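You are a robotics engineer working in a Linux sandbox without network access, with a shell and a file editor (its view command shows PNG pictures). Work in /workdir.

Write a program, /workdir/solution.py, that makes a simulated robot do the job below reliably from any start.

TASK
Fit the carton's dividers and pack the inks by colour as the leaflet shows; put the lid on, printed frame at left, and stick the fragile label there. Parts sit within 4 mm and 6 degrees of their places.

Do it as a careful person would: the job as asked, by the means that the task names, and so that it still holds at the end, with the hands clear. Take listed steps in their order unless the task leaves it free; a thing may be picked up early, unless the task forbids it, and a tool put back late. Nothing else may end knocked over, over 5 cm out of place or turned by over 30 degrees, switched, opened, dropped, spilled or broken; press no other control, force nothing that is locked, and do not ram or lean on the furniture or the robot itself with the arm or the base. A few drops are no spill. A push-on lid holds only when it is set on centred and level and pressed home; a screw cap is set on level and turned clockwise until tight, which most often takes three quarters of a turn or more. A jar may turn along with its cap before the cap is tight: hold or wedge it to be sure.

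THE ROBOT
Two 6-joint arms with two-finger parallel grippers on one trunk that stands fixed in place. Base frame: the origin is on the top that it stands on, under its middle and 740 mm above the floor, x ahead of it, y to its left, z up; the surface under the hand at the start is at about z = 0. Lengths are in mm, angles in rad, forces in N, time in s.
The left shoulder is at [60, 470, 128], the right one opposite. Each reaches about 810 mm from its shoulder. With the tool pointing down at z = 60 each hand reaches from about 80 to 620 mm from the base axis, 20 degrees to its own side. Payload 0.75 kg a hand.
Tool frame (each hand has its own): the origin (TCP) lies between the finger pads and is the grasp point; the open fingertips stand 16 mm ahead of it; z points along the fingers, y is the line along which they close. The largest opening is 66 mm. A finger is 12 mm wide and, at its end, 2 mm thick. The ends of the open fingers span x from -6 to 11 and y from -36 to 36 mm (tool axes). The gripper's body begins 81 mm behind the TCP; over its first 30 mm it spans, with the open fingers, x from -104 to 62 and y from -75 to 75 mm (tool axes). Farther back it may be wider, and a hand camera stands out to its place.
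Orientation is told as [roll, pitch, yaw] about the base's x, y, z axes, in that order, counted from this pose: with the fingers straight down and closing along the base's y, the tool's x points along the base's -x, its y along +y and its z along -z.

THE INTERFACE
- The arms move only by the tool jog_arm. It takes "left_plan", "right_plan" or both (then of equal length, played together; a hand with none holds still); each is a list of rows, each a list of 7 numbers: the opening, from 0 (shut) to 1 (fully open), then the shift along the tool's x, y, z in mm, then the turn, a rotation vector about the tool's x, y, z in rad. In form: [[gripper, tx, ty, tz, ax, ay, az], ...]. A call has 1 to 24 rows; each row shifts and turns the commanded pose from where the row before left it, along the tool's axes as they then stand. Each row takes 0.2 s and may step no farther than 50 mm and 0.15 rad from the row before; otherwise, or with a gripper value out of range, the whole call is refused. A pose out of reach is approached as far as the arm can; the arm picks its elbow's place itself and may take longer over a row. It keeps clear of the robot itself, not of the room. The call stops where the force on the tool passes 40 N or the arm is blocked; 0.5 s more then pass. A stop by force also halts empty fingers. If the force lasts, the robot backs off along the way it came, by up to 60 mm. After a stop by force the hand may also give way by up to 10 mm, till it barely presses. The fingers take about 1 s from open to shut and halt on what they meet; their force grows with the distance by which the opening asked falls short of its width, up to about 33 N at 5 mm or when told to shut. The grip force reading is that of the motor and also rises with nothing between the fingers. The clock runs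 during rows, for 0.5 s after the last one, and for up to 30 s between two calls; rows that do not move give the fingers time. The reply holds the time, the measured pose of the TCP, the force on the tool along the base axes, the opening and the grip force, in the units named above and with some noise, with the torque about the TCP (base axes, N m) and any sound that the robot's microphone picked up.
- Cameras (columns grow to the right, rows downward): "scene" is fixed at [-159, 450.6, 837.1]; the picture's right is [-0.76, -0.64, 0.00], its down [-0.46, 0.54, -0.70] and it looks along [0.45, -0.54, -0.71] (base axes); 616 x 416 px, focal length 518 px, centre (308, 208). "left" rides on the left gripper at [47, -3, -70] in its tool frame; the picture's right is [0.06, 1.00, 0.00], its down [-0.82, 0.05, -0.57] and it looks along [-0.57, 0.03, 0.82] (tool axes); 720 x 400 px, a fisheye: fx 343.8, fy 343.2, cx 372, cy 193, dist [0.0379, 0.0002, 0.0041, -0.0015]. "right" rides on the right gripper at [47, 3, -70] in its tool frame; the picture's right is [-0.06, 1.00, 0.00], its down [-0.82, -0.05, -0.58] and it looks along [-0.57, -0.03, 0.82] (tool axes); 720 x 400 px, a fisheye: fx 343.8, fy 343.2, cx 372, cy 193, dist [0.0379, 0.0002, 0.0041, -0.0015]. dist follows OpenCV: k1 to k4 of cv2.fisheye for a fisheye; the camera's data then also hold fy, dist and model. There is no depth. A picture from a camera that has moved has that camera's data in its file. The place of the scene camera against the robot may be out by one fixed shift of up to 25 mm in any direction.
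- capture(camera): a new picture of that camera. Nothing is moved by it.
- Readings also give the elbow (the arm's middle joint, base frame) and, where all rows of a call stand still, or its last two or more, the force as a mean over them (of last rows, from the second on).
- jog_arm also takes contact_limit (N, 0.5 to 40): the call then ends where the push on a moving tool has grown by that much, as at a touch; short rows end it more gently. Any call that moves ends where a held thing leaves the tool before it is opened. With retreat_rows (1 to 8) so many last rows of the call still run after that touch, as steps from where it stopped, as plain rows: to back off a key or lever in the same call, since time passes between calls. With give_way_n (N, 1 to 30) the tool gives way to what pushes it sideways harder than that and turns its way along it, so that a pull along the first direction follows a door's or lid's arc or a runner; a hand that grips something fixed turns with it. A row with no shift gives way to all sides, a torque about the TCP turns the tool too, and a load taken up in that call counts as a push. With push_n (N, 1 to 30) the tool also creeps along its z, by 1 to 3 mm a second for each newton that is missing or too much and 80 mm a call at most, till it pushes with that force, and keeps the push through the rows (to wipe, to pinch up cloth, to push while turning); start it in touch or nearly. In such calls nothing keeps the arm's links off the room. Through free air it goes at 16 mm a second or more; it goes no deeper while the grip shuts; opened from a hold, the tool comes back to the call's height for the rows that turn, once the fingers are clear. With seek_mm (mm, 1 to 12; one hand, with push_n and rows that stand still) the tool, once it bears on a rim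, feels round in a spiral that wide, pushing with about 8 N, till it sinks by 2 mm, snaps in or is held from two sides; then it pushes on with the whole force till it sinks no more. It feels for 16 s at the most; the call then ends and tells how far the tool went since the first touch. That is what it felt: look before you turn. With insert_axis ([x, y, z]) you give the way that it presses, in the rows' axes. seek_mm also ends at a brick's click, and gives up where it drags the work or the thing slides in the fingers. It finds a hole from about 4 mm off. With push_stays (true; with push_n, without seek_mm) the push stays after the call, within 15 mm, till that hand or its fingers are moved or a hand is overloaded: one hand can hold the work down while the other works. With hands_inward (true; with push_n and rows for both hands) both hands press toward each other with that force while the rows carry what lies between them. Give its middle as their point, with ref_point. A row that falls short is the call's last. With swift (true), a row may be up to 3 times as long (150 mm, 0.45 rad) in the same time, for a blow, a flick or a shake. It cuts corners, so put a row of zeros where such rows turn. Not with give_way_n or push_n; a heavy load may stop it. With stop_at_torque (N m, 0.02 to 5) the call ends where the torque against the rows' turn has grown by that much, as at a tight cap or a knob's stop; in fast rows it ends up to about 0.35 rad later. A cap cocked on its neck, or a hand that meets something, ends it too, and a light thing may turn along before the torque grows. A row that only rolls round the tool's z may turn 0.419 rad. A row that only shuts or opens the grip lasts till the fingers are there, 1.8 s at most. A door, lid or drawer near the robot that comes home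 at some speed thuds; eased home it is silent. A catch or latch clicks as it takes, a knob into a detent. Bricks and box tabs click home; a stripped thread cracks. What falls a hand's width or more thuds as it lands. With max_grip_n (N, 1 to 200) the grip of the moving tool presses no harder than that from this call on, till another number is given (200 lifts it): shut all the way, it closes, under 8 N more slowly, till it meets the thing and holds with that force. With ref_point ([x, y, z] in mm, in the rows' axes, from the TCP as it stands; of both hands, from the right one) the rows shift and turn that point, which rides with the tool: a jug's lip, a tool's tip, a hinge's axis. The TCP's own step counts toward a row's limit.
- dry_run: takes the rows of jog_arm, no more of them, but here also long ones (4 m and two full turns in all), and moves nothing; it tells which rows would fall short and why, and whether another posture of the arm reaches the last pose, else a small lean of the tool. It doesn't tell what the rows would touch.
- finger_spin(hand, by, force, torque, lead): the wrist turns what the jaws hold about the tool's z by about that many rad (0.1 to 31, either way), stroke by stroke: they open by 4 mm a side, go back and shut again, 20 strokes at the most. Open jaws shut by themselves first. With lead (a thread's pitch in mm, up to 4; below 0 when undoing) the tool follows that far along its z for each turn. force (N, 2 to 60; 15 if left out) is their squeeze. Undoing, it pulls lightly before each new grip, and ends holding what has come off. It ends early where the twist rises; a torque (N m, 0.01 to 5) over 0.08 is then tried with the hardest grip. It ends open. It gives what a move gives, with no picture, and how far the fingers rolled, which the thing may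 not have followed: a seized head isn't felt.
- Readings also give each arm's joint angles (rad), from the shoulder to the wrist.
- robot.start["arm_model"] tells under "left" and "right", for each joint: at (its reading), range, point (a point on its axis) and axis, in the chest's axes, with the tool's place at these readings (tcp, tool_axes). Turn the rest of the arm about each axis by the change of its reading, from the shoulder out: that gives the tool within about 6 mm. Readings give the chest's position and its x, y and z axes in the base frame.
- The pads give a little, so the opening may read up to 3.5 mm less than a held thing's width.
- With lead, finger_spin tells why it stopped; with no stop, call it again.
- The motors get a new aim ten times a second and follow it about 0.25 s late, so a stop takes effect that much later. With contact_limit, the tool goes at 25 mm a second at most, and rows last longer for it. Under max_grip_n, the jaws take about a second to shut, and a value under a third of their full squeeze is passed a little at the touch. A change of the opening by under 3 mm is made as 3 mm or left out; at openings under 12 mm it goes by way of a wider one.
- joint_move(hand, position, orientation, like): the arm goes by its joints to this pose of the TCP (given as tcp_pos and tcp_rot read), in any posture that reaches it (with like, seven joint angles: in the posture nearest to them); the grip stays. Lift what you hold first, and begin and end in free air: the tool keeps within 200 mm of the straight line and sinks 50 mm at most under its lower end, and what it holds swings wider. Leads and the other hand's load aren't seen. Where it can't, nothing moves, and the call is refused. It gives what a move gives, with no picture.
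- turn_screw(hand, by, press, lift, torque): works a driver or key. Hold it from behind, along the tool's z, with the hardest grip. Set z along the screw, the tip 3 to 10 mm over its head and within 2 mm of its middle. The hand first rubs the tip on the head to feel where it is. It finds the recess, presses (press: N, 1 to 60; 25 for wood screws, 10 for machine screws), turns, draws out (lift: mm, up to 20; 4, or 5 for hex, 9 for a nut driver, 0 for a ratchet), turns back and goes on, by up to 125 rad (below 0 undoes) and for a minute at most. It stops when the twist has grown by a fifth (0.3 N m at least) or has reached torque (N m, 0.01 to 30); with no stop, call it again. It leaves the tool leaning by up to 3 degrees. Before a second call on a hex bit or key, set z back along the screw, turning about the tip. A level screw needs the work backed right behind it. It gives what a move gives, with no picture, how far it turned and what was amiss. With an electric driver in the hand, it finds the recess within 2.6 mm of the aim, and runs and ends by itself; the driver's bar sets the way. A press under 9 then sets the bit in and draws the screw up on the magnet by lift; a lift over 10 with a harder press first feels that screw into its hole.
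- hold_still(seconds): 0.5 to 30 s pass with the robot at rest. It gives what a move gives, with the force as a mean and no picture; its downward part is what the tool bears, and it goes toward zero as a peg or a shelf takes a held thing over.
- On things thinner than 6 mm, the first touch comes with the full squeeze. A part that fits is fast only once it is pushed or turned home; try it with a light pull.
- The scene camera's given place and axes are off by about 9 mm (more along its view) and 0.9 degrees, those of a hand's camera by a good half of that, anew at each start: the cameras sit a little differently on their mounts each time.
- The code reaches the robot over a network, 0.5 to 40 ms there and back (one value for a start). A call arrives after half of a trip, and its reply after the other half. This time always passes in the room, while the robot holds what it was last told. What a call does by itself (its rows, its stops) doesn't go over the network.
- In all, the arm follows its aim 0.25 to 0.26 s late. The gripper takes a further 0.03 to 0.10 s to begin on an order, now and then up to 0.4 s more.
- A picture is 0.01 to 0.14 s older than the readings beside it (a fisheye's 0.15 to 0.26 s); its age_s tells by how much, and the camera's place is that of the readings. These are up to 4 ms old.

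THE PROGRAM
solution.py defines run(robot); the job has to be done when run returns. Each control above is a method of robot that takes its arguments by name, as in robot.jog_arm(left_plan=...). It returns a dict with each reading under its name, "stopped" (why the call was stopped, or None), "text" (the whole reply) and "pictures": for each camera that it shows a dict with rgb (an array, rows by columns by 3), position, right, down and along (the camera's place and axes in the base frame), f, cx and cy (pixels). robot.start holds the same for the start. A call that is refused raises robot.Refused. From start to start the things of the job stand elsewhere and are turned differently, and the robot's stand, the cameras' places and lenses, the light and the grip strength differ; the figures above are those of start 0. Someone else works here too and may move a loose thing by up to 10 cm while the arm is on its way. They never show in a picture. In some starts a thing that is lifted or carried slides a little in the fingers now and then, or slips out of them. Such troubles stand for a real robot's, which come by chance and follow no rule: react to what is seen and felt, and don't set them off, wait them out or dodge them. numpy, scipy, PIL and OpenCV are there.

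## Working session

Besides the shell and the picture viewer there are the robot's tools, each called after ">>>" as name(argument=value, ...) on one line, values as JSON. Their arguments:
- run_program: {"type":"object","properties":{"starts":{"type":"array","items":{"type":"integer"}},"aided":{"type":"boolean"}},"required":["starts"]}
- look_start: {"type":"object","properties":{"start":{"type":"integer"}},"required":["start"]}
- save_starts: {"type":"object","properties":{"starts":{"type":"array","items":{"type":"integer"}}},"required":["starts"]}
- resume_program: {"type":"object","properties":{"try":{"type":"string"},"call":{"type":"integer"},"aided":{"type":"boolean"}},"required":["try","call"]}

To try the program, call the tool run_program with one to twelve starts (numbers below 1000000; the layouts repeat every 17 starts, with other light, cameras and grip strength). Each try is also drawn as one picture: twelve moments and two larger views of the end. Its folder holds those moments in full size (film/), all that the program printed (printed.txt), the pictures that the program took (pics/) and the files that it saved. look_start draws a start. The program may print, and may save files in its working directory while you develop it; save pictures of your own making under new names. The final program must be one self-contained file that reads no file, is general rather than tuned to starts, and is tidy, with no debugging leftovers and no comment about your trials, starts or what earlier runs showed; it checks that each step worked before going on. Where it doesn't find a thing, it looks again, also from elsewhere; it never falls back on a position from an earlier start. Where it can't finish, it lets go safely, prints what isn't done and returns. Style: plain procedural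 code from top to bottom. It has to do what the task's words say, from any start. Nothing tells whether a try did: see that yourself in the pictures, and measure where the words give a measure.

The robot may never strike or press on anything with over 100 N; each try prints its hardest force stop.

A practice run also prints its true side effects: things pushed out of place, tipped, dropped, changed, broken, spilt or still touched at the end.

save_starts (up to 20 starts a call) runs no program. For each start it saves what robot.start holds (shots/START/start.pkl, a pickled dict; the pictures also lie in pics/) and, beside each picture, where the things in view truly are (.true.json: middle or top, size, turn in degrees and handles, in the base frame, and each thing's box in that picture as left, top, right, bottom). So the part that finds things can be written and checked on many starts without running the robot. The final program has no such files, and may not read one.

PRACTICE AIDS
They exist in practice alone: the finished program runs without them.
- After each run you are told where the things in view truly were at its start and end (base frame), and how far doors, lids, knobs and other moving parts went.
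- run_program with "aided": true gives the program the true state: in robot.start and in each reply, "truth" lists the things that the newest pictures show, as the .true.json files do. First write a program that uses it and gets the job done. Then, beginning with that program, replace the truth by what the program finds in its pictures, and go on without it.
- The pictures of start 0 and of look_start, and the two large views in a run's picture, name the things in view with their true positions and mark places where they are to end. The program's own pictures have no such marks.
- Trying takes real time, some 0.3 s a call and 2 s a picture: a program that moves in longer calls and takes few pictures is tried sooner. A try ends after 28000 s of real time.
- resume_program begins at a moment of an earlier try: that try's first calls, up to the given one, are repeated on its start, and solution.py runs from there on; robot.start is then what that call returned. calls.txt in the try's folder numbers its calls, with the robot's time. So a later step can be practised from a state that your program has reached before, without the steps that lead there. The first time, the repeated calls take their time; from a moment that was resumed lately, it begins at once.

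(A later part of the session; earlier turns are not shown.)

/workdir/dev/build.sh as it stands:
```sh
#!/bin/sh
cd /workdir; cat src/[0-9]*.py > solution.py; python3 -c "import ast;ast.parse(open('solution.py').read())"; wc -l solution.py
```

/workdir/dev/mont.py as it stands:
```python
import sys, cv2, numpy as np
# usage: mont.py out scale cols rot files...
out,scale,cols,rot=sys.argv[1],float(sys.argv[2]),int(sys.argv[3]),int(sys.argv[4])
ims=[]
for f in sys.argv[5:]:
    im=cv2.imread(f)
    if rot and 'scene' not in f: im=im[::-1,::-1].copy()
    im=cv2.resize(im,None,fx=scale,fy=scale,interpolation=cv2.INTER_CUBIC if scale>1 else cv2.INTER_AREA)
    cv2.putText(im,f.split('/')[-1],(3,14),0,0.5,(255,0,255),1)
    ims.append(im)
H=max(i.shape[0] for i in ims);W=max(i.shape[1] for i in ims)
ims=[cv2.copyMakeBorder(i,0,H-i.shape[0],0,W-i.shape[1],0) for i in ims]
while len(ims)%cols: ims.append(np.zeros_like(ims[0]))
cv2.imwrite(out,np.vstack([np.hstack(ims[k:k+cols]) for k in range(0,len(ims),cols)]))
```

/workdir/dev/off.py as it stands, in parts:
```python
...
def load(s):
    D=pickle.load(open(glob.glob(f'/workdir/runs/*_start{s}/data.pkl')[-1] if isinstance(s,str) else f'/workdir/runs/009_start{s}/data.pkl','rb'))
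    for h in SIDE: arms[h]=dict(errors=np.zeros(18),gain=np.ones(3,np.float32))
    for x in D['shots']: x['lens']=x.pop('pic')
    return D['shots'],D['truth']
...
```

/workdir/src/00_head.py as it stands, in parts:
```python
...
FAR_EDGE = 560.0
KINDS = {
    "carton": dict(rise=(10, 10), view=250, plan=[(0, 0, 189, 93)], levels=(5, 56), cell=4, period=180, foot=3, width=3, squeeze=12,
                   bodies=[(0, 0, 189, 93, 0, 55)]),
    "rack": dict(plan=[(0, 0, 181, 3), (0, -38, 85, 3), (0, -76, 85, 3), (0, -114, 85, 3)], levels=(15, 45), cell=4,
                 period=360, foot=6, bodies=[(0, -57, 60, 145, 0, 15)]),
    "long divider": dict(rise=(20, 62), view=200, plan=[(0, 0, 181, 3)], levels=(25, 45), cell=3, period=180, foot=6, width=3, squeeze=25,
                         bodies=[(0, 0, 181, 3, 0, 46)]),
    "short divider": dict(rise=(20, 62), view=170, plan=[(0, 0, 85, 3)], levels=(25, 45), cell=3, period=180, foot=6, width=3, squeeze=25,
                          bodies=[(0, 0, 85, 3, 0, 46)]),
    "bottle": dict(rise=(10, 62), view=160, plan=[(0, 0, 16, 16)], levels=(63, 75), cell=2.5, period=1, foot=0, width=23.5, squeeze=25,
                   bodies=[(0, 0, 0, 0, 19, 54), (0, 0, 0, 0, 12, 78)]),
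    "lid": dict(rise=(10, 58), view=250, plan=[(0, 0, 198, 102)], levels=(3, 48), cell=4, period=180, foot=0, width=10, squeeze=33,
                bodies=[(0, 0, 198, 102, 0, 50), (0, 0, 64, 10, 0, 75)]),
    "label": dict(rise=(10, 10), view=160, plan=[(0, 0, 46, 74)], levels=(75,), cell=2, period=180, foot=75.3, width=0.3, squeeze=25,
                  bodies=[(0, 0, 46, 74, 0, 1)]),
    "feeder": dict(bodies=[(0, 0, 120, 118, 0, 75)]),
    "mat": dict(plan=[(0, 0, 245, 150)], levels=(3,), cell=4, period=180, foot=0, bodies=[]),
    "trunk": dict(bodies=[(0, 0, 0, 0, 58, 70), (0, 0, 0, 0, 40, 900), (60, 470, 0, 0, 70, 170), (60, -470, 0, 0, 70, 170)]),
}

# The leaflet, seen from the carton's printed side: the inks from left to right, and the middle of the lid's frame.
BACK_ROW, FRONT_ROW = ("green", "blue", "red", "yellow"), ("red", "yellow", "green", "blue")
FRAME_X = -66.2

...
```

View /workdir/start0/pics/000_scene.png

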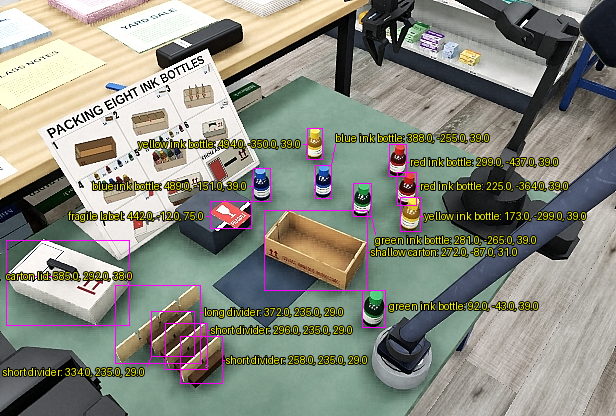

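```bash
cd /workdir; python3 - <<'E'
s=open('src/00_head.py').read()
a=s.index('KINDS = {');b=s.index('# The leaflet')
new='''KINDS = {
    "carton": dict(plan=[(0, 0, 189, 93)], levels=(5, 56), cell=4, period=180, foot=3, view=250, width=3, squeeze=12,
                   rise=(10, 10), bodies=[(0, 0, 189, 93, 0, 3), (-93, 0, 3, 93, 0, 55), (93, 0, 3, 93, 0, 55),
                                          (0, -45, 189, 3, 0, 55), (0, 45, 189, 3, 0, 55)]),
    "rack": dict(plan=[(0, 0, 181, 3), (0, -38, 85, 3), (0, -76, 85, 3), (0, -114, 85, 3)], levels=(15, 45), cell=4,
                 period=360, foot=6, bodies=[(0, -57, 60, 145, 0, 15)]),
    "long divider": dict(plan=[(0, 0, 181, 3)], levels=(25, 45), cell=3, period=180, foot=6, view=200, width=3,
                         squeeze=25, rise=(20, 62), bodies=[(0, 0, 181, 3, 0, 46)]),
    "short divider": dict(plan=[(0, 0, 85, 3)], levels=(25, 45), cell=3, period=180, foot=6, view=170, width=3,
                          squeeze=25, rise=(20, 62), bodies=[(0, 0, 85, 3, 0, 46)]),
    "bottle": dict(plan=[(0, 0, 16, 16)], levels=(63, 75), cell=2.5, period=1, foot=0, view=160, width=23.5,
                   squeeze=25, rise=(10, 62), bodies=[(0, 0, 0, 0, 19, 54), (0, 0, 0, 0, 12, 78)]),
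    "lid": dict(plan=[(0, 0, 198, 102)], levels=(3, 48), cell=4, period=180, foot=0, view=250, width=10, squeeze=33,
                rise=(10, 58), bodies=[(0, 0, 198, 102, 0, 50), (0, 0, 64, 10, 0, 75)]),
    "label": dict(plan=[(0, 0, 46, 74)], levels=(75,), cell=2, period=180, foot=75.3, view=160, width=0.3, squeeze=25,
                  rise=(10, 10), bodies=[(0, 0, 46, 74, 0, 1)]),
    "feeder": dict(bodies=[(0, 0, 120, 118, 0, 75)]),
    "mat": dict(plan=[(0, 0, 245, 150)], levels=(3,), cell=4, period=180, foot=0, bodies=[]),
    "trunk": dict(bodies=[(0, 0, 0, 0, 58, 70), (0, 0, 0, 0, 40, 900), (60, 470, 0, 0, 70, 170),
                          (60, -470, 0, 0, 70, 170)]),
}

'''
open('src/00_head.py','w').write(s[:a]+new+s[b:])
E
timeout 500 python3 dev/u6.py
```

```text
0 [265. -15.] r24/0.0 l21/0.0 l18/0.0 l21/0.0 l23/0.0 | r24/0.0 r24/0.0 r23/0.0 r21/0.2 r24/0.0 r24/0.0 r24/0.0 r22/0.2 | l11/0.0
1 [280. -20.] r23/0.0 l21/0.0 l12/0.3 l21/0.0 l23/0.0 | r24/0.0 r24/0.0 r23/0.0 r21/0.2 r24/0.0 r24/0.0 r24/0.0 r22/0.2 | l21/0.3
2 [265. -35.] r24/0.0 l20/0.0 l10/0.3 l21/0.0 l23/0.0 | r24/0.0 r24/0.0 r24/0.0 r22/0.2 r24/0.0 r24/0.0 r24/0.0 r22/0.0 | l16/0.3
3 [265. -15.] r24/0.0 l21/0.0 l18/0.0 l21/0.0 l23/0.0 | r24/0.0 r24/0.0 r23/0.0 l24/0.0 r24/0.0 l22/0.2 r24/0.0 r22/0.2 | l20/0.0
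4 [270. -15.] r24/0.0 l21/0.0 l18/0.0 l21/0.0 l23/0.0 | r24/0.0 r24/0.0 r23/0.0 l24/0.0 r24/0.0 l22/0.2 r24/0.0 r22/0.2 | l21/0.0
5 [265. -35.] r24/0.0 l20/0.0 l10/0.3 l21/0.0 l23/0.0 | r24/0.0 r24/0.0 r24/0.0 r22/0.2 r24/0.0 r24/0.0 r24/0.0 r22/0.0 | NONE
6 [275. -15.] l24/0.0 l21/0.0 l17/0.0 l21/0.0 l23/0.0 | r24/0.0 r24/0.0 r23/0.0 r20/0.2 r24/0.0 r24/0.0 r24/0.0 l22/0.2 | l21/0.0
7 [260. -10.] l23/0.0 l21/0.0 l19/0.0 l21/0.0 l23/0.0 | r24/0.0 r24/0.0 r23/0.0 r21/0.2 r24/0.0 r24/0.0 r24/0.0 r22/0.2 | l23/0.0
8 [275. -10.] r24/0.0 l21/0.0 l18/0.0 l21/0.0 l23/0.0 | r24/0.0 r24/0.0 r22/0.0 r20/0.2 r24/0.0 r24/0.0 r24/0.0 r22/0.2 | l22/0.0
9 [265. -15.] l24/0.0 l21/0.0 l18/0.0 l21/0.0 l23/0.0 | r24/0.0 r24/0.0 r22/0.2 r21/0.2 r24/0.0 r24/0.0 r24/0.0 r22/0.2 | l19/0.3
10 [265. -10.] r24/0.0 l21/0.0 l19/0.0 l21/0.0 l23/0.0 | r24/0.0 r24/0.0 r23/0.0 r21/0.2 r24/0.0 r24/0.0 r24/0.0 r22/0.2 | l22/0.0
11 [265. -15.] r23/0.0 l21/0.0 l18/0.0 l21/0.0 l23/0.0 | r24/0.0 r24/0.0 r23/0.0 r21/0.2 r24/0.0 r24/0.0 r24/0.0 r22/0.2 | l22/0.0
12 [265. -15.] r24/0.0 l21/0.0 l18/0.0 l21/0.0 l23/0.0 | r24/0.0 r24/0.0 r23/0.0 r21/0.2 r24/0.0 r24/0.0 r24/0.0 r22/0.2 | l17/0.0
13 [265. -35.] r23/0.0 l20/0.0 l10/0.3 l21/0.0 l23/0.0 | r24/0.0 r24/0.0 r24/0.0 r21/0.2 r24/0.0 r24/0.0 r24/0.0 r22/0.0 | NONE
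14 [265. -10.] l23/0.0 l21/0.0 l19/0.0 l21/0.0 l23/0.0 | r24/0.0 r24/0.0 l24/0.0 r21/0.2 r24/0.0 l22/0.0 r24/0.0 r22/0.2 | l22/0.0
15 [275.   5.] r24/0.0 l21/0.0 l20/0.0 l21/0.0 l23/0.0 | r24/0.0 r24/0.0 r22/0.2 l24/0.0 r24/0.0 r24/0.0 r23/0.0 l24/0.0 | l23/0.0
16 [260. -15.] l23/0.0 l21/0.0 l18/0.0 l21/0.0 l23/0.0 | r24/0.0 r24/0.0 r23/0.0 r22/0.2 r24/0.0 r24/0.0 r24/0.0 l23/0.0 | l22/0.0
```

```bash
cd /workdir; sh dev/build.sh
```

```text
941 solution.py
```

>>> run_program(starts=[0,1,3], aided=true)

```text
start 0: the program ran to its end; ended at 82 s after 46 calls; force stops 0; side effects: none; picture: runs/010_start0/film.png
truly, at the start (base frame, mm): shallow carton middle [272.0, -87.0, 31.0], turned -169.0 degrees; long divider middle [372.0, 235.0, 29.0], turned -90.0 degrees; short divider middle [334.0, 235.0, 29.0], turned -90.0 degrees; short divider middle [296.0, 235.0, 29.0], turned -90.0 degrees; short divider middle [258.0, 235.0, 29.0], turned -90.0 degrees; red ink bottle middle [299.0, -437.0, 39.0], turned 81.0 degrees; yellow ink bottle middle [173.0, -299.0, 39.0], turned -73.0 degrees; green ink bottle middle [92.0, -43.0, 39.0], turned 1.0 degrees; blue ink bottle middle [489.0, -151.0, 39.0], turned -26.0 degrees; green ink bottle middle [281.0, -265.0, 39.0], turned 112.0 degrees; blue ink bottle middle [388.0, -255.0, 39.0], turned 129.0 degrees; red ink bottle middle [225.0, -364.0, 39.0], turned -95.0 degrees; yellow ink bottle middle [494.0, -350.0, 39.0], turned -168.0 degrees; carton lid middle [585.0, 292.0, 38.0], turned -162.0 degrees; fragile label middle [442.0, -12.0, 75.0], turned -86.0 degrees; corner post middle [515.0, 472.0, 50.0], turned -90.0 degrees
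truly, at the end (base frame, mm): shallow carton middle [272.0, -87.0, 31.0], turned -169.0 degrees; long divider middle [372.0, 235.0, 29.0], turned -90.0 degrees; short divider middle [334.0, 235.0, 29.0], turned -90.0 degrees; short divider middle [296.0, 235.0, 29.0], turned -90.0 degrees; short divider middle [258.0, 235.0, 29.0], turned -90.0 degrees; red ink bottle middle [299.0, -437.0, 39.0], turned 81.0 degrees; yellow ink bottle middle [173.0, -299.0, 39.0], turned -73.0 degrees; green ink bottle middle [92.0, -43.0, 39.0], turned 1.0 degrees; blue ink bottle middle [489.0, -151.0, 39.0], turned -26.0 degrees; green ink bottle middle [281.0, -265.0, 39.0], turned 112.0 degrees; blue ink bottle middle [388.0, -255.0, 39.0], turned 129.0 degrees; red ink bottle middle [225.0, -364.0, 39.0], turned -95.0 degrees; yellow ink bottle middle [494.0, -350.0, 39.0], turned -168.0 degrees; carton lid middle [585.0, 292.0, 38.0], turned -162.0 degrees; fragile label middle [442.0, -12.0, 75.0], turned -86.0 degrees
Not done: not found: lid

start 1: the program ran to its end; ended at 520 s after 382 calls; force stops 0; side effects: none; picture: runs/010_start1/film.png
truly, at the start (base frame, mm): shallow carton middle [291.0, -7.0, 31.0], turned 85.0 degrees; long divider middle [372.0, 235.0, 29.0], turned -90.0 degrees; short divider middle [334.0, 235.0, 29.0], turned -90.0 degrees; short divider middle [296.0, 235.0, 29.0], turned -90.0 degrees; short divider middle [258.0, 235.0, 29.0], turned -90.0 degrees; red ink bottle middle [402.0, -421.0, 39.0], turned -113.0 degrees; yellow ink bottle middle [274.0, -386.0, 39.0], turned 161.0 degrees; green ink bottle middle [151.0, -188.0, 39.0], turned 105.0 degrees; blue ink bottle middle [214.0, -279.0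, 39.0], turned 89.0 degrees; green ink bottle middle [152.0, -29.0, 39.0], turned 0.0 degrees; blue ink bottle middle [185.0, -106.0, 39.0], turned 136.0 degrees; red ink bottle middle [280.0, -236.0, 39.0], turned 72.0 degrees; yellow ink bottle middle [485.0, -241.0, 39.0], turned 177.0 degrees; carton lid middle [515.0, 334.0, 38.0], turned 109.0 degrees; fragile label middle [434.0, 69.0, 75.0], turned -110.0 degrees; label feeder middle [477.0, 54.0, 38.0], turned -110.0 degrees
truly, at the end (base frame, mm): shallow carton middle [211.0, -8.0, 37.0], turned -73.0 degrees; long divider middle [206.0, -10.0, 60.0], turned -78.0 degrees; short divider middle [216.0, -52.0, 71.0], turned 17.0 degrees; short divider middle [206.0, -10.0, 59.0], turned 14.0 degrees; short divider middle [197.0, 32.0, 47.0], turned 33.0 degrees; red ink bottle middle [78.0, 36.0, 19.0], turned 67.0 degrees; yellow ink bottle middle [66.0, -34.0, 19.0], turned -5.0 degrees; green ink bottle middle [223.0, 140.0, 39.0], turned -98.0 degrees; blue ink bottle middle [207.0, -82.0, 47.0], turned 79.0 degrees; green ink bottle middle [194.0, -40.0, 47.0], turned 91.0 degrees; red ink bottle middle [337.0, -29.0, 22.0], turned 109.0 degrees; yellow ink bottle middle [248.0, -69.0, 56.0], turned -136.0 degrees; carton lid middle [254.0, 8.0, 78.0], turned -71.0 degrees; fragile label middle [434.0, 69.0, 75.0], turned -110.0 degrees; label feeder middle [477.0, 54.0, 38.0], turned -110.0 degrees; leaflet middle [669.0, -20.0, 133.0], turned -90.0 degrees
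Not done: lost sight of the carton

start 3: the program ran to its end; ended at 537 s after 391 calls; force stops 3, the hardest at 48 N; side effects: none; picture: runs/010_start3/film.png
truly, at the start (base frame, mm): shallow carton middle [293.0, -61.0, 31.0], turned -90.0 degrees; long divider middle [372.0, 185.0, 29.0], turned -90.0 degrees; short divider middle [334.0, 185.0, 29.0], turned -90.0 degrees; short divider middle [296.0, 185.0, 29.0], turned -90.0 degrees; short divider middle [258.0, 185.0, 29.0], turned -90.0 degrees; red ink bottle middle [491.0, -440.0, 39.0], turned 173.0 degrees; yellow ink bottle middle [263.0, -238.0, 39.0], turned -87.0 degrees; green ink bottle middle [133.0, 11.0, 39.0], turned 43.0 degrees; blue ink bottle middle [497.0, -251.0, 39.0], turned -14.0 degrees; green ink bottle middle [431.0, 12.0, 39.0], turned 167.0 degrees; blue ink bottle middle [127.0, -90.0, 39.0], turned 119.0 degrees; red ink bottle middle [270.0, -521.0, 39.0], turned -148.0 degrees; yellow ink bottle middle [333.0, -339.0, 39.0], turned -23.0 degrees; carton lid middle [555.0, 230.0, 38.0], turned -98.0 degrees; fragile label middle [444.0, -133.0, 75.0], turned -82.0 degrees; label feeder middle [489.0, -127.0, 38.0], turned -82.0 degrees
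truly, at the end (base frame, mm): shallow carton middle [267.0, -22.0, 30.0], turned -91.0 degrees; long divider middle [288.0, -22.0, 27.0], turned -91.0 degrees; short divider middle [273.0, -60.0, 46.0], turned 41.0 degrees; short divider middle [266.0, -24.0, 31.0], turned -2.0 degrees; short divider middle [273.0, 34.0, 40.0], turned -40.0 degrees; red ink bottle middle [514.0, -35.0, 19.0], turned -68.0 degrees; yellow ink bottle middle [266.0, -92.0, 62.0], turned -74.0 degrees; green ink bottle middle [257.0, -59.0, 79.0], turned 68.0 degrees; blue ink bottle middle [253.0, 27.0, 54.0], turned 30.0 degrees; green ink bottle middle [293.0, 47.0, 54.0], turned 153.0 degrees; blue ink bottle middle [191.0, -237.0, 19.0], turned 142.0 degrees; red ink bottle middle [399.0, -165.0, 19.0], turned -131.0 degrees; yellow ink bottle middle [245.0, -16.0, 59.0], turned 1.0 degrees; carton lid middle [392.0, -8.0, 40.0], turned -102.0 degrees; fragile label middle [444.0, -133.0, 76.0], turned -82.0 degrees; desk clock middle [295.0, 422.0, 38.0], turned -180.0 degrees
```

```bash
cd /workdir; cat runs/010_start1/log.txt; echo; cat runs/010_start3/log.txt; cat runs/010_start0/log.txt
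```

```text
   85 survey [[10], [6], [9], [4], [11, 0, 9], [8, 7], [12, 8], [10, 6]] 4.720127034932375 6.0
   85 CHECK survey
  120 take carton left 2.3 [-1.3 -0.5  1.4] [-2.5  0.3 -0. ]
  121     lifted true-est [ 4.7  1.4 -1. ] yaw 0 tilt 0 | carton [4.5 3.8 8.5]
  129     over true-est [ 5.   4.9 -7.5] yaw 0 tilt 1 | carton [-7.5 -9.2 10.5]
  136     done true-est [5.3 2.2 0.5] yaw 0 tilt 0 | carton [5.3 2.2 0.5]
  148 take long divider left 2.2 [ 0.4  0.4 -0.7] [-0.6 -0.4  0.2]
  149     lifted true-est [4.4 2.2 0.4] yaw 1 tilt 1 | carton [5.3 2.2 0.5]
  152     over true-est [5.3 1.5 0.7] yaw 0 tilt 1 | carton [5.3 2.2 0.5]
  159 put long divider True False [-0.9 -0.6  0. ] [-0.3 -0.8 24.6] [-1.1, 2.9, 0.1] 2.2
  164     done true-est [ 4.8  1.1 26. ] yaw 0 tilt 17 | carton [5.8 3.1 0.5]
  174 take short divider left 1.9 [0.4 0.9 0.1] [0.5 0.6 1. ]
  175     lifted true-est [4.2 3.4 0.5] yaw -0 tilt 1 | carton [5.8 3.1 0.5]
  180     over true-est [5.7 3.3 0.7] yaw 0 tilt 1 | carton [ 5.8  3.1 -0.5]
  186 put short divider True False [-1.8 -0.7 -5.6] [-1.2 -0.1 61.9] [-1.9, 7.0, -1.4] 1.9
  190     done true-est [ 5.9  3.2 63. ] yaw 1 tilt 17 | carton [5.9 3.2 0.5]
  203 take short divider left 1.9 [-0.6 -0.3  1.1] [-0.8 -0.5  1. ]
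  204     lifted true-est [ 4.   2.9 -0.3] yaw 1 tilt 0 | carton [5.9 3.2 0.5]
  209     over true-est [ 4.9  3.2 -0.4] yaw 1 tilt 0 | carton [ 5.9  3.2 -0.5]
  212 put short divider True False [-0.3 -0.4 -1.5] [ 0.2  1.5 49.4] [-1.2, 2.0, -1.7] 1.9
  216     done true-est [ 5.8  2.9 25. ] yaw 0 tilt 17 | carton [5.8 2.9 0.5]
  227 take short divider left 1.9 [ 0.5 -0.1  0.7] [0.8 0.  1.1]
  228     lifted true-est [4.1 2.7 0.5] yaw 1 tilt 1 | carton [5.8 2.9 0.5]
  233     over true-est [ 4.4  2.7 -6.7] yaw -0 tilt 6 | carton [5.8 2.9 0.5]
  235 put short divider True False [-0.3 -0.2 -0.5] [ 0.9 -0.4 53.7] [-1.2, 1.6, -0.3] 1.9
  239     done true-est [ 5.3  2.4 45. ] yaw -1 tilt 4 | carton [5.2 2.4 0.5]
  239 CHECK dividers
  260 take yellow ink right 22.0 [ 0.2 -0.1  1.1] [ 0.3 -0.6  2.9]
  261     lifted true-est [6.9 4.6 1.9] yaw 0 tilt 1 | carton [5.2 2.5 0.5]
  264     over true-est [5.3 2.7 1.2] yaw 0 tilt 1 | carton [ 5.2  2.5 -0.5]
  272 put yellow ink True True [-0.7 -0.7  1.6] [2.1 2.6 2.1] [1.0, 1.3, 1.0] 22.0
  276     done true-est [7.3 6.1 1. ] yaw 0 tilt 0 | carton [5.7 2.5 0.5]
  289 take red ink right 21.8 [-0.5  0.8  1. ] [-0.4  1.   0.9]
  290     lifted true-est [ 5.7  2.3 -0.1] yaw 0 tilt 1 | carton [5.7 2.5 0.5]
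  293     over true-est [4.1 1.3 0.6] yaw 0 tilt 2 | carton [ 4.7  2.5 -0.5]
  299 put red ink True False [ 1.7  3.5 -0.4] [ 1.9  5.3 49.7] [1.5, 0.9, 1.5] 21.8
  304     done true-est [ 87.5  -7.2 -23. ] yaw 0 tilt 90 | carton [5.  2.7 0.5]
  315 take blue ink right 21.9 [ 0.7 -0.1  0.7] [-0.1 -0.2  0.7]
  316     lifted true-est [3.2 1.  0.3] yaw 0 tilt 1 | carton [5.  2.7 0.5]
  319     over true-est [ 4.2  0.2 -0.7] yaw 0 tilt 1 | carton [5.  2.7 0.5]
  326 put blue ink True True [-1.2 -1.1  2.2] [1.3 1.1 3.3] [1.0, 1.6, 1.3] 21.8
  331     done true-est [5.8 1.9 1. ] yaw 0 tilt 0 | carton [4.9 2.3 0.5]
  341 take green ink right 22.0 [ 0.7 -0.2  1.3] [1.6 0.1 1.4]
  342     lifted true-est [ 6.9  2.3 -0. ] yaw 0 tilt 1 | carton [4.9 2.3 0.5]
  347     over true-est [4.7 2.6 0.8] yaw 0 tilt 2 | carton [4.9 2.3 0.5]
  353 put green ink True False [ 0.7 -0.4  2.1] [ 0.8 -0.3 51.3] [-0.9, -6.7, -2.1] 22.0
  358     done true-est [ 4.1 77.  -6. ] yaw 0 tilt 180 | carton [4.8 3.1 0.5]
  367 take blue ink right 21.9 [ 0.9 -0.  -0.7] [1.6 0.6 1.1]
  368     lifted true-est [7.4 3.1 1.4] yaw 0 tilt 1 | carton [4.8 3.1 0.5]
  372     over true-est [6.2 3.2 2.2] yaw 0 tilt 1 | carton [ 4.8  3.1 -0.5]
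  376 put blue ink True True [ 0.4 -0.1  1.1] [-1.5 -0.1 -0.6] [-0.5, -0.8, 2.7] 21.9
  380     done true-est [4.5 1.5 1. ] yaw 0 tilt 0 | carton [ 4.7  2.3 -0.5]
  389 take green ink right 21.8 [-0.8 -0.2  0.3] [-0.6 -0.3  2.2]
  390     lifted true-est [5.4 2.3 1.5] yaw 0 tilt 1 | carton [ 4.7  2.3 -0.5]
  395     over true-est [5.1 2.1 1.5] yaw 0 tilt 2 | carton [ 4.7  2.3 -0.5]
  399 put green ink True False [-0.1  0.3  0.4] [-2.   0.7  4.8] [-0.8, -0.9, 2.3] 21.8
  404     done true-est [3.1 3.6 1. ] yaw 0 tilt 0 | carton [ 5.   3.  -0.5]
  416 take yellow ink right 21.8 [0.7 0.6 0.6] [1.3 1.  1.8]
  417     lifted true-est [7.3 2.6 1.2] yaw 0 tilt 1 | carton [ 5.   3.  -0.5]
  423     over true-est [ 4.8  3.2 -3.8] yaw 0 tilt 2 | carton [ 4.   3.  -0.5]
  429 put yellow ink True False [ 5.9 -1.1  0.8] [ 5.9 -2.4 54. ] [-0.9, -2.9, 2.8] 21.9
  434     done true-est [ 7.6 -1.7 47. ] yaw 0 tilt 39 | carton [ 5.2  3.5 -0.5]
  447 take red ink right 21.9 [ 0.3 -0.  -0.5] [ 0.1 -0.4  0.7]
  448     lifted true-est [6.6 4.  0.9] yaw 0 tilt 1 | carton [ 5.2  3.5 -0.5]
  455     over true-est [4.7 2.4 0.8] yaw 0 tilt 1 | carton [ 5.2  3.5 -0.5]
  460 put red ink True False [ 0.5 -0.8  0.1] [-1.9  1.5 45.8] [-1.8, -5.0, -2.9] 21.9
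  465     done true-est [ 3.5  3.7 46. ] yaw 0 tilt 2 | carton [ 5.6  3.5 -0.5]
  465 CHECK bottles
  490 take lid left 10.9 [ 0.3 -0.   1.3] [-0.   0.5  1.2]
  491     lifted true-est [3.8 3.5 0.2] yaw 1 tilt 1 | carton [ 5.8  3.  -0.5]
  499     over true-est [ 5.2  1.2 -0.7] yaw 1 tilt 3 | carton [-6.2 -2.  12.5]
  505 put lid True False [ 0.5  5.  -6.7] [-19.2  -0.   29.4] [-2.8, 4.7, -3.7] 9.5

   84 survey [[12], [9], [9], [7], [6, 3, 0, 0], [9, 5], [10, 10], [8, 9]] -3.5803283974528317 -10.0
   84 CHECK survey
  117 take carton right 2.4 [1.2 0.4 1.3] [0.9 0.1 0.8]
  118     lifted true-est [ 2.5 -2.9 -0.7] yaw -0 tilt 0 | carton [ 1.9 -3.6  7.5]
  121     over true-est [ 2.6 -2.9 -0.3] yaw -1 tilt 1 | carton [-20.1  40.4  15.5]
  128     done true-est [ 3.  -2.3  0.5] yaw -1 tilt 0 | carton [ 3.  -2.3  0.5]
  148 take long divider left 2.4 [-0.1 -0.2  0.2] [-0.6 -0.6  0.5]
  150     lifted true-est [ 4.3 -4.7 -0.4] yaw -0 tilt 1 | carton [ 3.  -2.3  0.5]
  153     over true-est [ 2.5 -4.3  0.8] yaw -0 tilt 1 | carton [ 3.  -2.3  0.5]
  159 put long divider True False [-0.4 -1.6  0.8] [ 0.6 -1.3 24.9] [-0.3, -0.3, 0.0] 2.4
  164     done true-est [ 3.4 -6.3 26. ] yaw -1 tilt 17 | carton [ 3.4 -2.3  0.5]
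  175 take short divider left 2.2 [-0.7  1.9 -0.2] [-1.5  0.6  0.1]
  177     lifted true-est [ 4.5 -2.9 -0.1] yaw -0 tilt 0 | carton [ 3.4 -2.3  0.5]
  181     over true-est [ 2.1 -2.8  0.7] yaw -0 tilt 1 | carton [ 3.4 -2.3  0.5]
  188 put short divider True False [ 3.3 -1.2 -3.7] [ 1.5  3.3 -2.8] [-2.9, 6.5, -1.0] 1.9
  193     done true-est [ 4.1 -1.6 24. ] yaw -4 tilt 63 | carton [ 3.2 -2.6  0.5]
  206 take short divider left 1.9 [-2.3 -0.4 -0.4] [-2.2 -0.5 -0.4]
  208     lifted true-est [ 4.6 -3.6 -0.1] yaw -0 tilt 1 | carton [ 3.2 -2.6  0.5]
  212     over true-est [ 3.3 -2.9 -0.2] yaw -0 tilt 1 | carton [ 3.2 -2.6  0.5]
  219 put short divider True False [1.6 0.7 1.7] [-0.6 -0.2 26.1] [-1.9, 6.1, -1.0] 2.2
  223     done true-est [ 3.1 -1.9 23. ] yaw 2 tilt 5 | carton [ 3.1 -2.9  0.5]
  234 take short divider left 1.9 [-0.6  0.2  0.3] [-1.   0.3  0.8]
  235     lifted true-est [ 4.2 -2.3  0.2] yaw -1 tilt 0 | carton [ 3.1 -2.9  0.5]
  239     over true-est [ 2.7 -2.4  0.7] yaw -0 tilt 1 | carton [ 3.1 -2.9  0.5]
  244 put short divider True False [ 0.3 -0.2  1.3] [-0.7 -0.5 11.8] [-1.0, 2.3, 0.3] 2.2
  249     done true-est [ 2.6 -2.7 13. ] yaw -0 tilt 2 | carton [ 2.5 -2.7  0.5]
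  249 CHECK dividers
  270 take yellow ink right 21.9 [0.5 0.4 0.5] [-0.   0.8  1.4]
  271     lifted true-est [ 0.5 -3.6  0.6] yaw 0 tilt 1 | carton [ 2.8 -2.8  0.5]
  274     over true-est [ 2.  -3.3  1.1] yaw 0 tilt 1 | carton [ 2.8 -2.8 -0.5]
  280 put yellow ink True False [-0.6 -0.3 -0.9] [ 1.1  0.1 37.2] [-1.3, -2.0, -1.3] 21.9
  285     done true-est [ 2.   2.3 37. ] yaw 0 tilt 12 | carton [ 2.8 -2.4  0.5]
  296 take red ink right 21.9 [ 0.5 -0.8  0.4] [ 0.8 -1.   1.4]
  297     lifted true-est [-0.3 -2.5  1. ] yaw 0 tilt 1 | carton [ 2.8 -2.4  0.5]
  304     over true-est [ 1.8 -3.1  0.9] yaw 0 tilt 1 | carton [ 2.8 -2.4 -0.5]
  309 put red ink True False [ -1.   -2.2 -10.2] [ 4.  -0.7 67.9] [-0.7, -2.2, 5.3] 22.1
  314     done true-est [ 109.9 -123.1  -26. ] yaw 0 tilt 90 | carton [ 3.1 -1.9  0.5]
  323 take blue ink right 21.9 [-0.2 -0.8  0.3] [ 0.1 -1.   0.9]
  324     lifted true-est [ 2.  -4.1  0.9] yaw 0 tilt 1 | carton [ 3.1 -1.9  0.5]
  328     over true-est [ 3.3 -2.   0.5] yaw 0 tilt 2 | carton [ 3.1 -1.9 -0.5]
  335 put blue ink True False [0.5 2.2 6.8] [-0.8 -0.9 22.1] [-2.3, -5.2, -2.3] 21.9
  339     done true-est [-2.9 -1.8 22. ] yaw 0 tilt 13 | carton [ 2.9 -2.6  0.5]
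  358 take green ink left 21.9 [ 0.5 -0.6  0.5] [ 0.8 -0.2  0.4]
  359     lifted true-est [ 2.4 -3.3 -0.2] yaw 0 tilt 0 | carton [ 2.6 -2.9  0.5]
  361     over true-est [ 3.2 -2.   0.4] yaw 0 tilt 1 | carton [ 2.6 -2.9  0.5]
  368 put green ink True False [-1.9 -0.8 -2.6] [ 2.1 -2.3 12. ] [-0.1, -1.1, 0.4] 21.9
  373     done true-est [ 2.2 -1.2 11. ] yaw 0 tilt 3 | carton [ 2.7 -3.  -0.5]
  393 take blue ink right 21.9 [ 0.  -0.8 -0.8] [ 0.3 -0.9 -0.1]
  394     lifted true-est [ 3.1 -1.2  1.5] yaw 0 tilt 1 | carton [ 2.3 -3.8 -0.5]
  398     over true-est [ 2.8 -2.1  0.7] yaw 0 tilt 3 | carton [ 2.3 -3.8 -0.5]
  401 put blue ink True False [ -0.4   2.8 -16.8] [-1.1  0.9 72.3] [-1.9, -3.6, -1.8] 22.1
  406     done true-est [43.  92.3 20. ] yaw 0 tilt 14 | carton [ 3.5 -2.8 -0.5]
  418 take green ink right 21.9 [-0.3  0.1  1. ] [0.  0.1 1. ]
  418     lifted true-est [ 3.7 -1.7 -0.4] yaw 0 tilt 1 | carton [ 3.5 -2.8 -0.5]
  422     over true-est [ 3.1 -2.5  0.4] yaw 0 tilt 1 | carton [ 3.5 -2.8 -0.5]
  425 put green ink True False [-0.3  0.1  0.1] [-1.5 -1.2 50.1] [-1.9, -2.9, -0.7] 22.4
  429     done true-est [ 10.8 -10.7  39. ] yaw 0 tilt 50 | carton [ 3.  -2.9 -0.5]
  440 take yellow ink right 21.9 [-0.2  0.7 -1.5] [-0.2  1.6 -0.6]
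  441     lifted true-est [ 1.6 -2.7  1.1] yaw 0 tilt 1 | carton [ 3.  -2.9 -0.5]
  447     over true-est [ 19.6 -24.   21.2] yaw 0 tilt 74 | carton [ 2.  -2.9 -0.5]
  454 put yellow ink True True [ 1.  -0.6  0.4] [-2.3  4.6 10.2] [1.4, 2.9, 3.9] 22.4
  459     done true-est [ 12.3 -17.5  24. ] yaw 0 tilt 156 | carton [ 3.2 -2.6 -0.5]
  472 take red ink right 21.9 [ 0.1 -0.9 -0.1] [0.3 0.1 0.4]
  473     lifted true-est [ 0.3 -4.2  0.5] yaw 0 tilt 1 | carton [ 3.2 -2.6 -0.5]
  480     over true-est [ 3.5 -1.5 -0.1] yaw 0 tilt 2 | carton [ 3.2 -1.6 -0.5]
  484 put red ink True False [-6.3 -6.6 -9.2] [ 8.6  1.  65. ] [2.0, 1.3, 5.8] 22.1
  491     done true-est [ 156.6 -212.8  -26. ] yaw 0 tilt 90 | carton [ 3.4 -2.2 -0.5]
  491 CHECK bottles
  515 take lid left 11.1 [-0.3  0.3  3.5] [-1.1 -0.   3.7]
  516     lifted true-est [ 5.5 -3.4 -0.4] yaw -0 tilt 1 | carton [ 3.3 -2.6 -0.5]
  520     over true-est [35.8 -2.2 34.7] yaw -0 tilt 80 | carton [ 3.3 -2.6 -0.5]
  526 put lid True False [ 0.4 -0.  -5.6] [ 6.5  2.1 41.8] [-2.9, 6.5, -1.9] 5.7
  531     done true-est [127.6  11.4 -34.5] yaw -12 tilt 2 | carton [ 2.6 -2.6 -0.5]
  531 CHECK lidcat: runs/010_start0/log.txt: No such file or directory
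```

View /workdir/runs/010_start1/film.png

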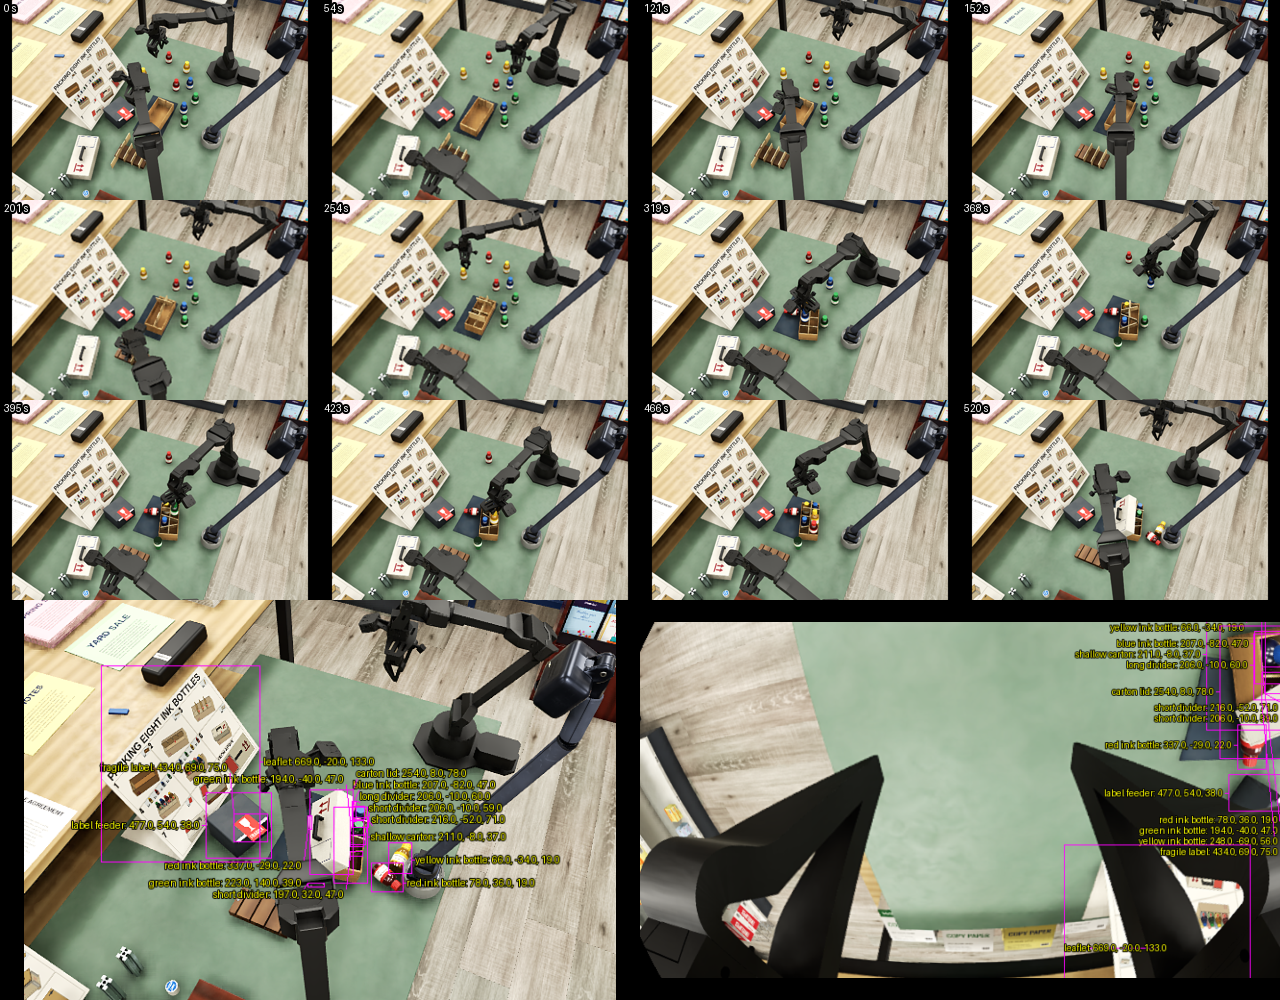

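```bash
cd /workdir; ls runs/010_start1/pics | tr '\n' ' ' | cut -c1-1500; echo; grep -n "" runs/010_start1/calls.txt | sed -n 44,100p | cut -c1-200
```

```text
000_left.json 000_left.png 000_right.json 000_right.png 000_scene.json 000_scene.png 005_left.json 005_left.png 007_left.json 007_left.png 010_left.json 010_left.png 012_left.json 012_left.png 015_left.json 015_left.png 019_left.json 019_left.png 021_left.json 021_left.png 024_left.json 024_left.png 028_right.json 028_right.png 030_right.json 030_right.png 033_right.json 033_right.png 035_right.json 035_right.png 038_right.json 038_right.png 040_right.json 040_right.png 043_right.json 043_right.png 047_right.json 047_right.png 049_right.json 049_right.png 052_right.json 052_right.png 054_right.json 054_right.png 057_right.json 057_right.png 061_left.json 061_left.png 072_scene.json 072_scene.png 073_left.json 073_left.png 077_scene.json 077_scene.png 078_left.json 078_left.png 083_left.json 083_left.png 084_scene.json 084_scene.png 085_left.json 085_left.png 087_left.json 087_left.png 094_scene.json 094_scene.png 095_left.json 095_left.png 097_scene.json 097_scene.png 098_left.json 098_left.png 108_left.json 108_left.png 109_scene.json 109_scene.png 110_left.json 110_left.png 112_left.json 112_left.png 119_scene.json 119_scene.png 120_left.json 120_left.png 122_scene.json 122_scene.png 123_left.json 123_left.png 133_left.json 133_left.png 134_scene.json 134_scene.png 135_left.json 135_left.png 137_left.json 137_left.png 146_scene.json 146_scene.png 147_left.json 147_left.png 149_scene.json 149_scene.png 150_left.json 150_left.png 156_left.json 156_left.png 157_scene.json 157_

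44:44 79.9 s jog_arm
45:45 79.9 s capture
46:46 84.7 s jog_arm
47:47 107.2 s jog_arm
48:48 107.2 s capture
49:49 112.6 s jog_arm
50:50 113.6 s jog_arm
51:51 114.5 s jog_arm
52:52 115.4 s jog_arm
53:53 116.4 s jog_arm
54:54 117.3 s jog_arm
55:55 119.7 s jog_arm
56:56 120.8 s jog_arm
57:57 120.9 s capture
58:58 120.9 s capture
59:59 126.3 s jog_arm
60:60 129.4 s jog_arm
61:61 129.5 s capture
62:62 129.5 s capture
63:63 131.1 s jog_arm
64:64 132.5 s jog_arm
65:65 133.6 s jog_arm
66:66 136.0 s jog_arm
67:67 136.0 s capture
68:68 136.1 s capture
69:69 136.2 s capture
70:70 139.2 s jog_arm
71:71 139.2 s capture
72:72 143.2 s jog_arm
73:73 144.7 s jog_arm
74:74 145.6 s jog_arm
75:75 147.6 s jog_arm
76:76 148.7 s jog_arm
77:77 148.8 s capture
78:78 148.8 s capture
79:79 152.4 s jog_arm
80:80 152.4 s capture
81:81 152.4 s capture
82:82 153.4 s jog_arm
83:83 154.4 s jog_arm
84:84 155.3 s jog_arm
85:85 156.2 s jog_arm
86:86 159.0 s jog_arm
87:87 160.3 s jog_arm
88:88 161.5 s jog_arm
89:89 163.7 s jog_arm
90:90 163.7 s capture
91:91 163.8 s capture
92:92 163.9 s capture
93:93 166.7 s jog_arm
94:94 166.8 s capture
95:95 169.8 s jog_arm
96:96 171.3 s jog_arm
97:97 172.3 s jog_arm
98:98 174.0 s jog_arm
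99:99 175.2 s jog_arm
100:100 175.2 s capture
```

```bash
cd /workdir; P=runs/010_start1/pics; python3 dev/mont.py view/a.png 1.3 2 1 $P/083_left.png $P/098_left.png $P/108_left.png $P/087_left.png
```

```text
(no output)
```

View /workdir/view/a.png

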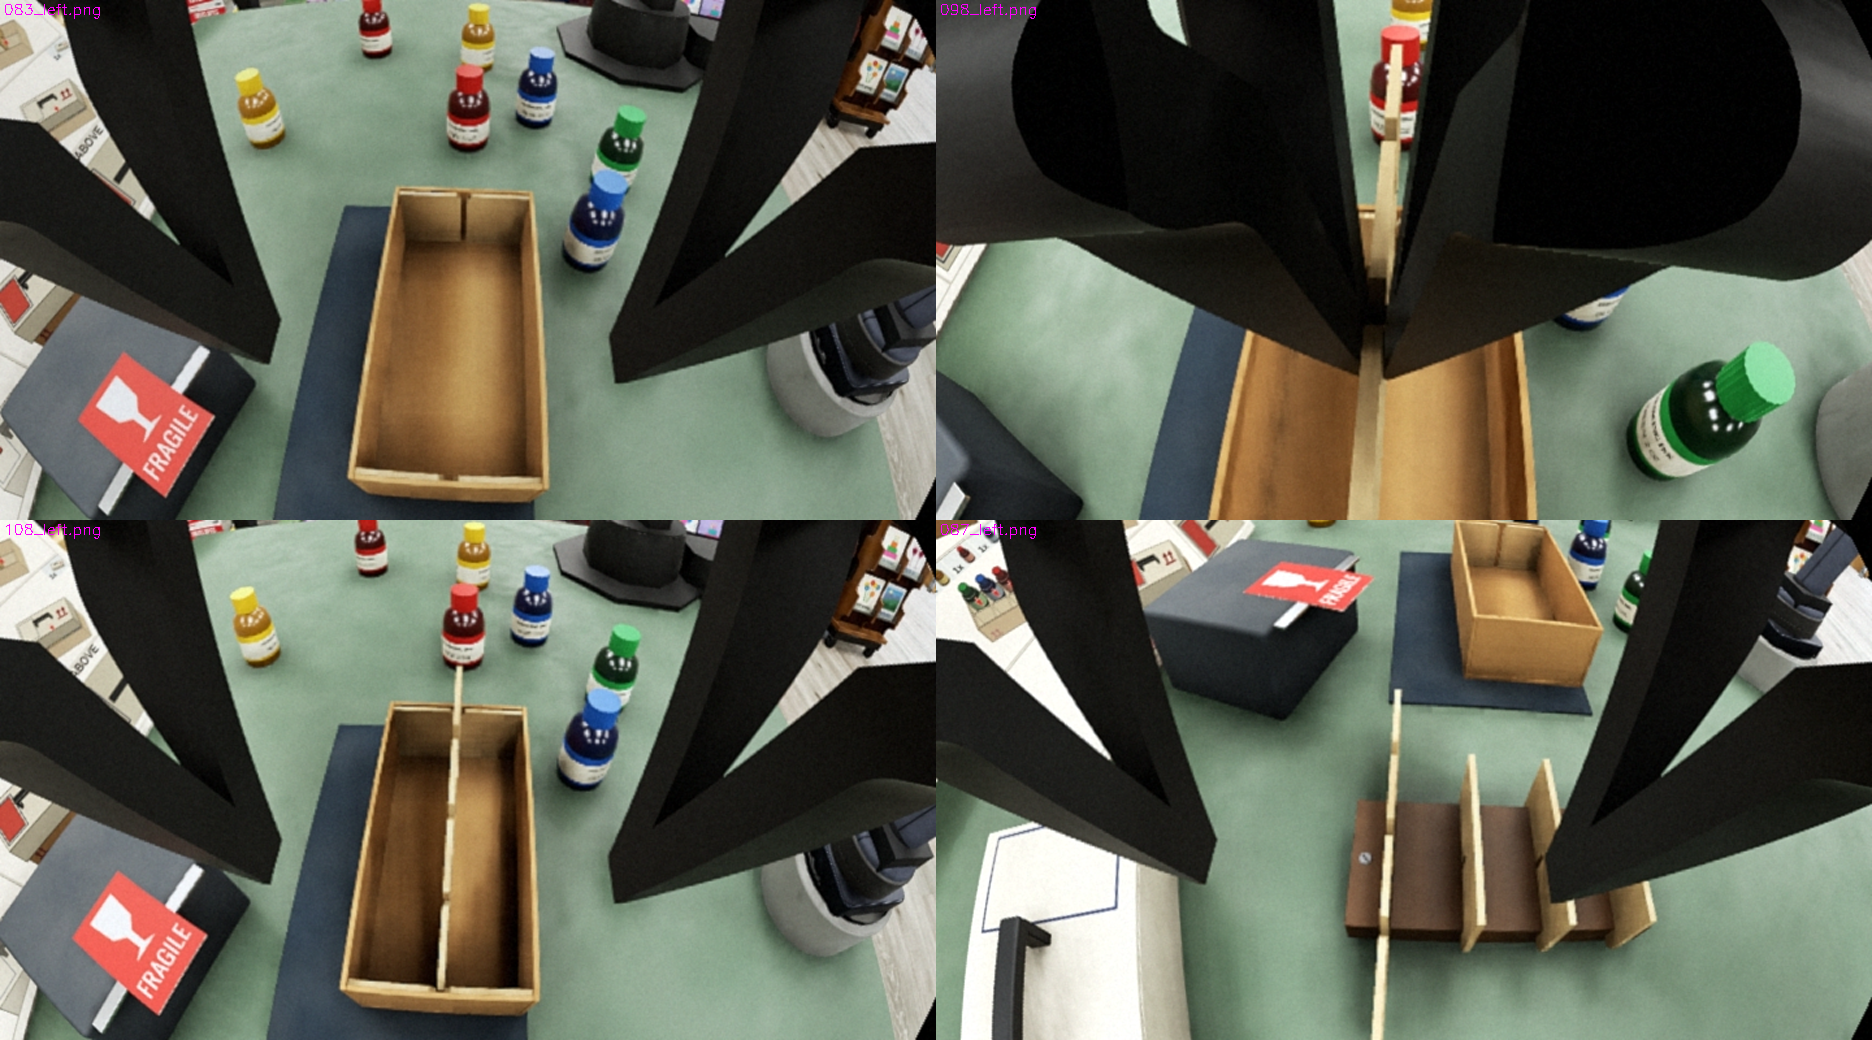

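```bash
cd /workdir; cat > dev/crop.py <<'E'
import sys,cv2,numpy as np
# crop.py zoom cols file:x0,y0,x1,y1 ...  (coords in the 180-turned picture for hand cameras)
z,cols=float(sys.argv[1]),int(sys.argv[2]);ims=[]
for a in sys.argv[3:]:
    f,b=a.split(':');x0,y0,x1,y1=map(int,b.split(','));im=cv2.imread(f)
    if 'scene' not in f and 'film' not in f: im=im[::-1,::-1]
    ims.append(cv2.resize(im[y0:y1,x0:x1],None,fx=z,fy=z,interpolation=cv2.INTER_CUBIC))
H=max(i.shape[0] for i in ims);W=max(i.shape[1] for i in ims)
ims=[cv2.copyMakeBorder(i,0,H-i.shape[0],0,W-i.shape[1],0) for i in ims]
while len(ims)%cols: ims.append(ims[0]*0)
cv2.imwrite('/workdir/view/a.png',np.vstack([np.hstack(ims[k:k+cols]) for k in range(0,len(ims),cols)]))
E
P=runs/010_start1/pics; python3 dev/crop.py 5 2 $P/083_left.png:290,125,430,205 $P/083_left.png:275,330,415,400 $P/112_left.png:270,150,410,330 $P/133_left.png:270,100,410,280; python3 -c "
import json;d=json.load(open('$P/083_left.json'));print(d)" | cut -c1-400; ls shots/1/pics; python3 -c "
import json
for t in json.load(open('shots/1/pics/000_scene.true.json'))['things']:
    if 'div' in t['name'] or 'cart' in t['name'] or 'label' in t['name']: print(t)" | cut -c1-500
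```

```text
{'position': [273.0, 111.8, 277.6], 'right': [0.9983, 0.0509, 0.0298], 'down': [0.0238, -0.8092, 0.587], 'along': [0.054, -0.5853, -0.809], 'f': 343.8, 'cx': 372.0, 'cy': 193.0, 'fy': 343.2, 'dist': [0.0379, 0.0002, 0.0041, -0.0015], 'model': 'fisheye', 'age_s': 0.239}
000_left.json
000_left.png
000_left.true.json
000_right.json
000_right.png
000_right.true.json
000_scene.json
000_scene.png
000_scene.true.json
{'name': 'shallow carton', 'centre': [291.0, -7.0, 31.0], 'size': [189.0, 93.0, 55.0], 'yaw': 85.0, 'tilt': 0, 'foot_top_z': [3.0, 58.0], 'box': [284, 202, 337, 280]}
{'name': 'long divider', 'centre': [372.0, 235.0, 29.0], 'size': [181.0, 3.0, 46.0], 'yaw': -90.0, 'tilt': 0, 'foot_top_z': [6.0, 52.0], 'box': [205, 276, 247, 350]}
{'name': 'short divider', 'centre': [334.0, 235.0, 29.0], 'size': [85.0, 3.0, 46.0], 'yaw': -90.0, 'tilt': 0, 'foot_top_z': [6.0, 52.0], 'box': [231, 298, 252, 338]}
{'name': 'short divider', 'centre': [296.0, 235.0, 29.0], 'size': [85.0, 3.0, 46.0], 'yaw': -90.0, 'tilt': 0, 'foot_top_z': [6.0, 52.0], 'box': [247, 315, 260, 344]}
{'name': 'short divider', 'centre': [258.0, 235.0, 29.0], 'size': [85.0, 3.0, 46.0], 'yaw': -90.0, 'tilt': 0, 'foot_top_z': [6.0, 52.0], 'box': [262, 328, 274, 351]}
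{'name': 'carton lid', 'centre': [515.0, 334.0, 38.0], 'size': [198.0, 102.0, 75.0], 'yaw': 109.0, 'tilt': 0, 'foot_top_z': [0.0, 75.0], 'box': [112, 281, 184, 375]}
{'name': 'fragile label', 'centre': [434.0, 69.0, 75.0], 'size': [46.0, 74.0, 0.0], 'yaw': -110.0, 'tilt': 0, 'foot_top_z': [75.0, 76.0], 'box': [218, 222, 253, 251]}
{'name': 'label feeder', 'centre': [477.0, 54.0, 38.0], 'size': [120.0, 118.0, 75.0], 'yaw': -110.0, 'tilt': 0, 'foot_top_z': [0.0, 75.0], 'box': [189, 200, 257, 268]}
```

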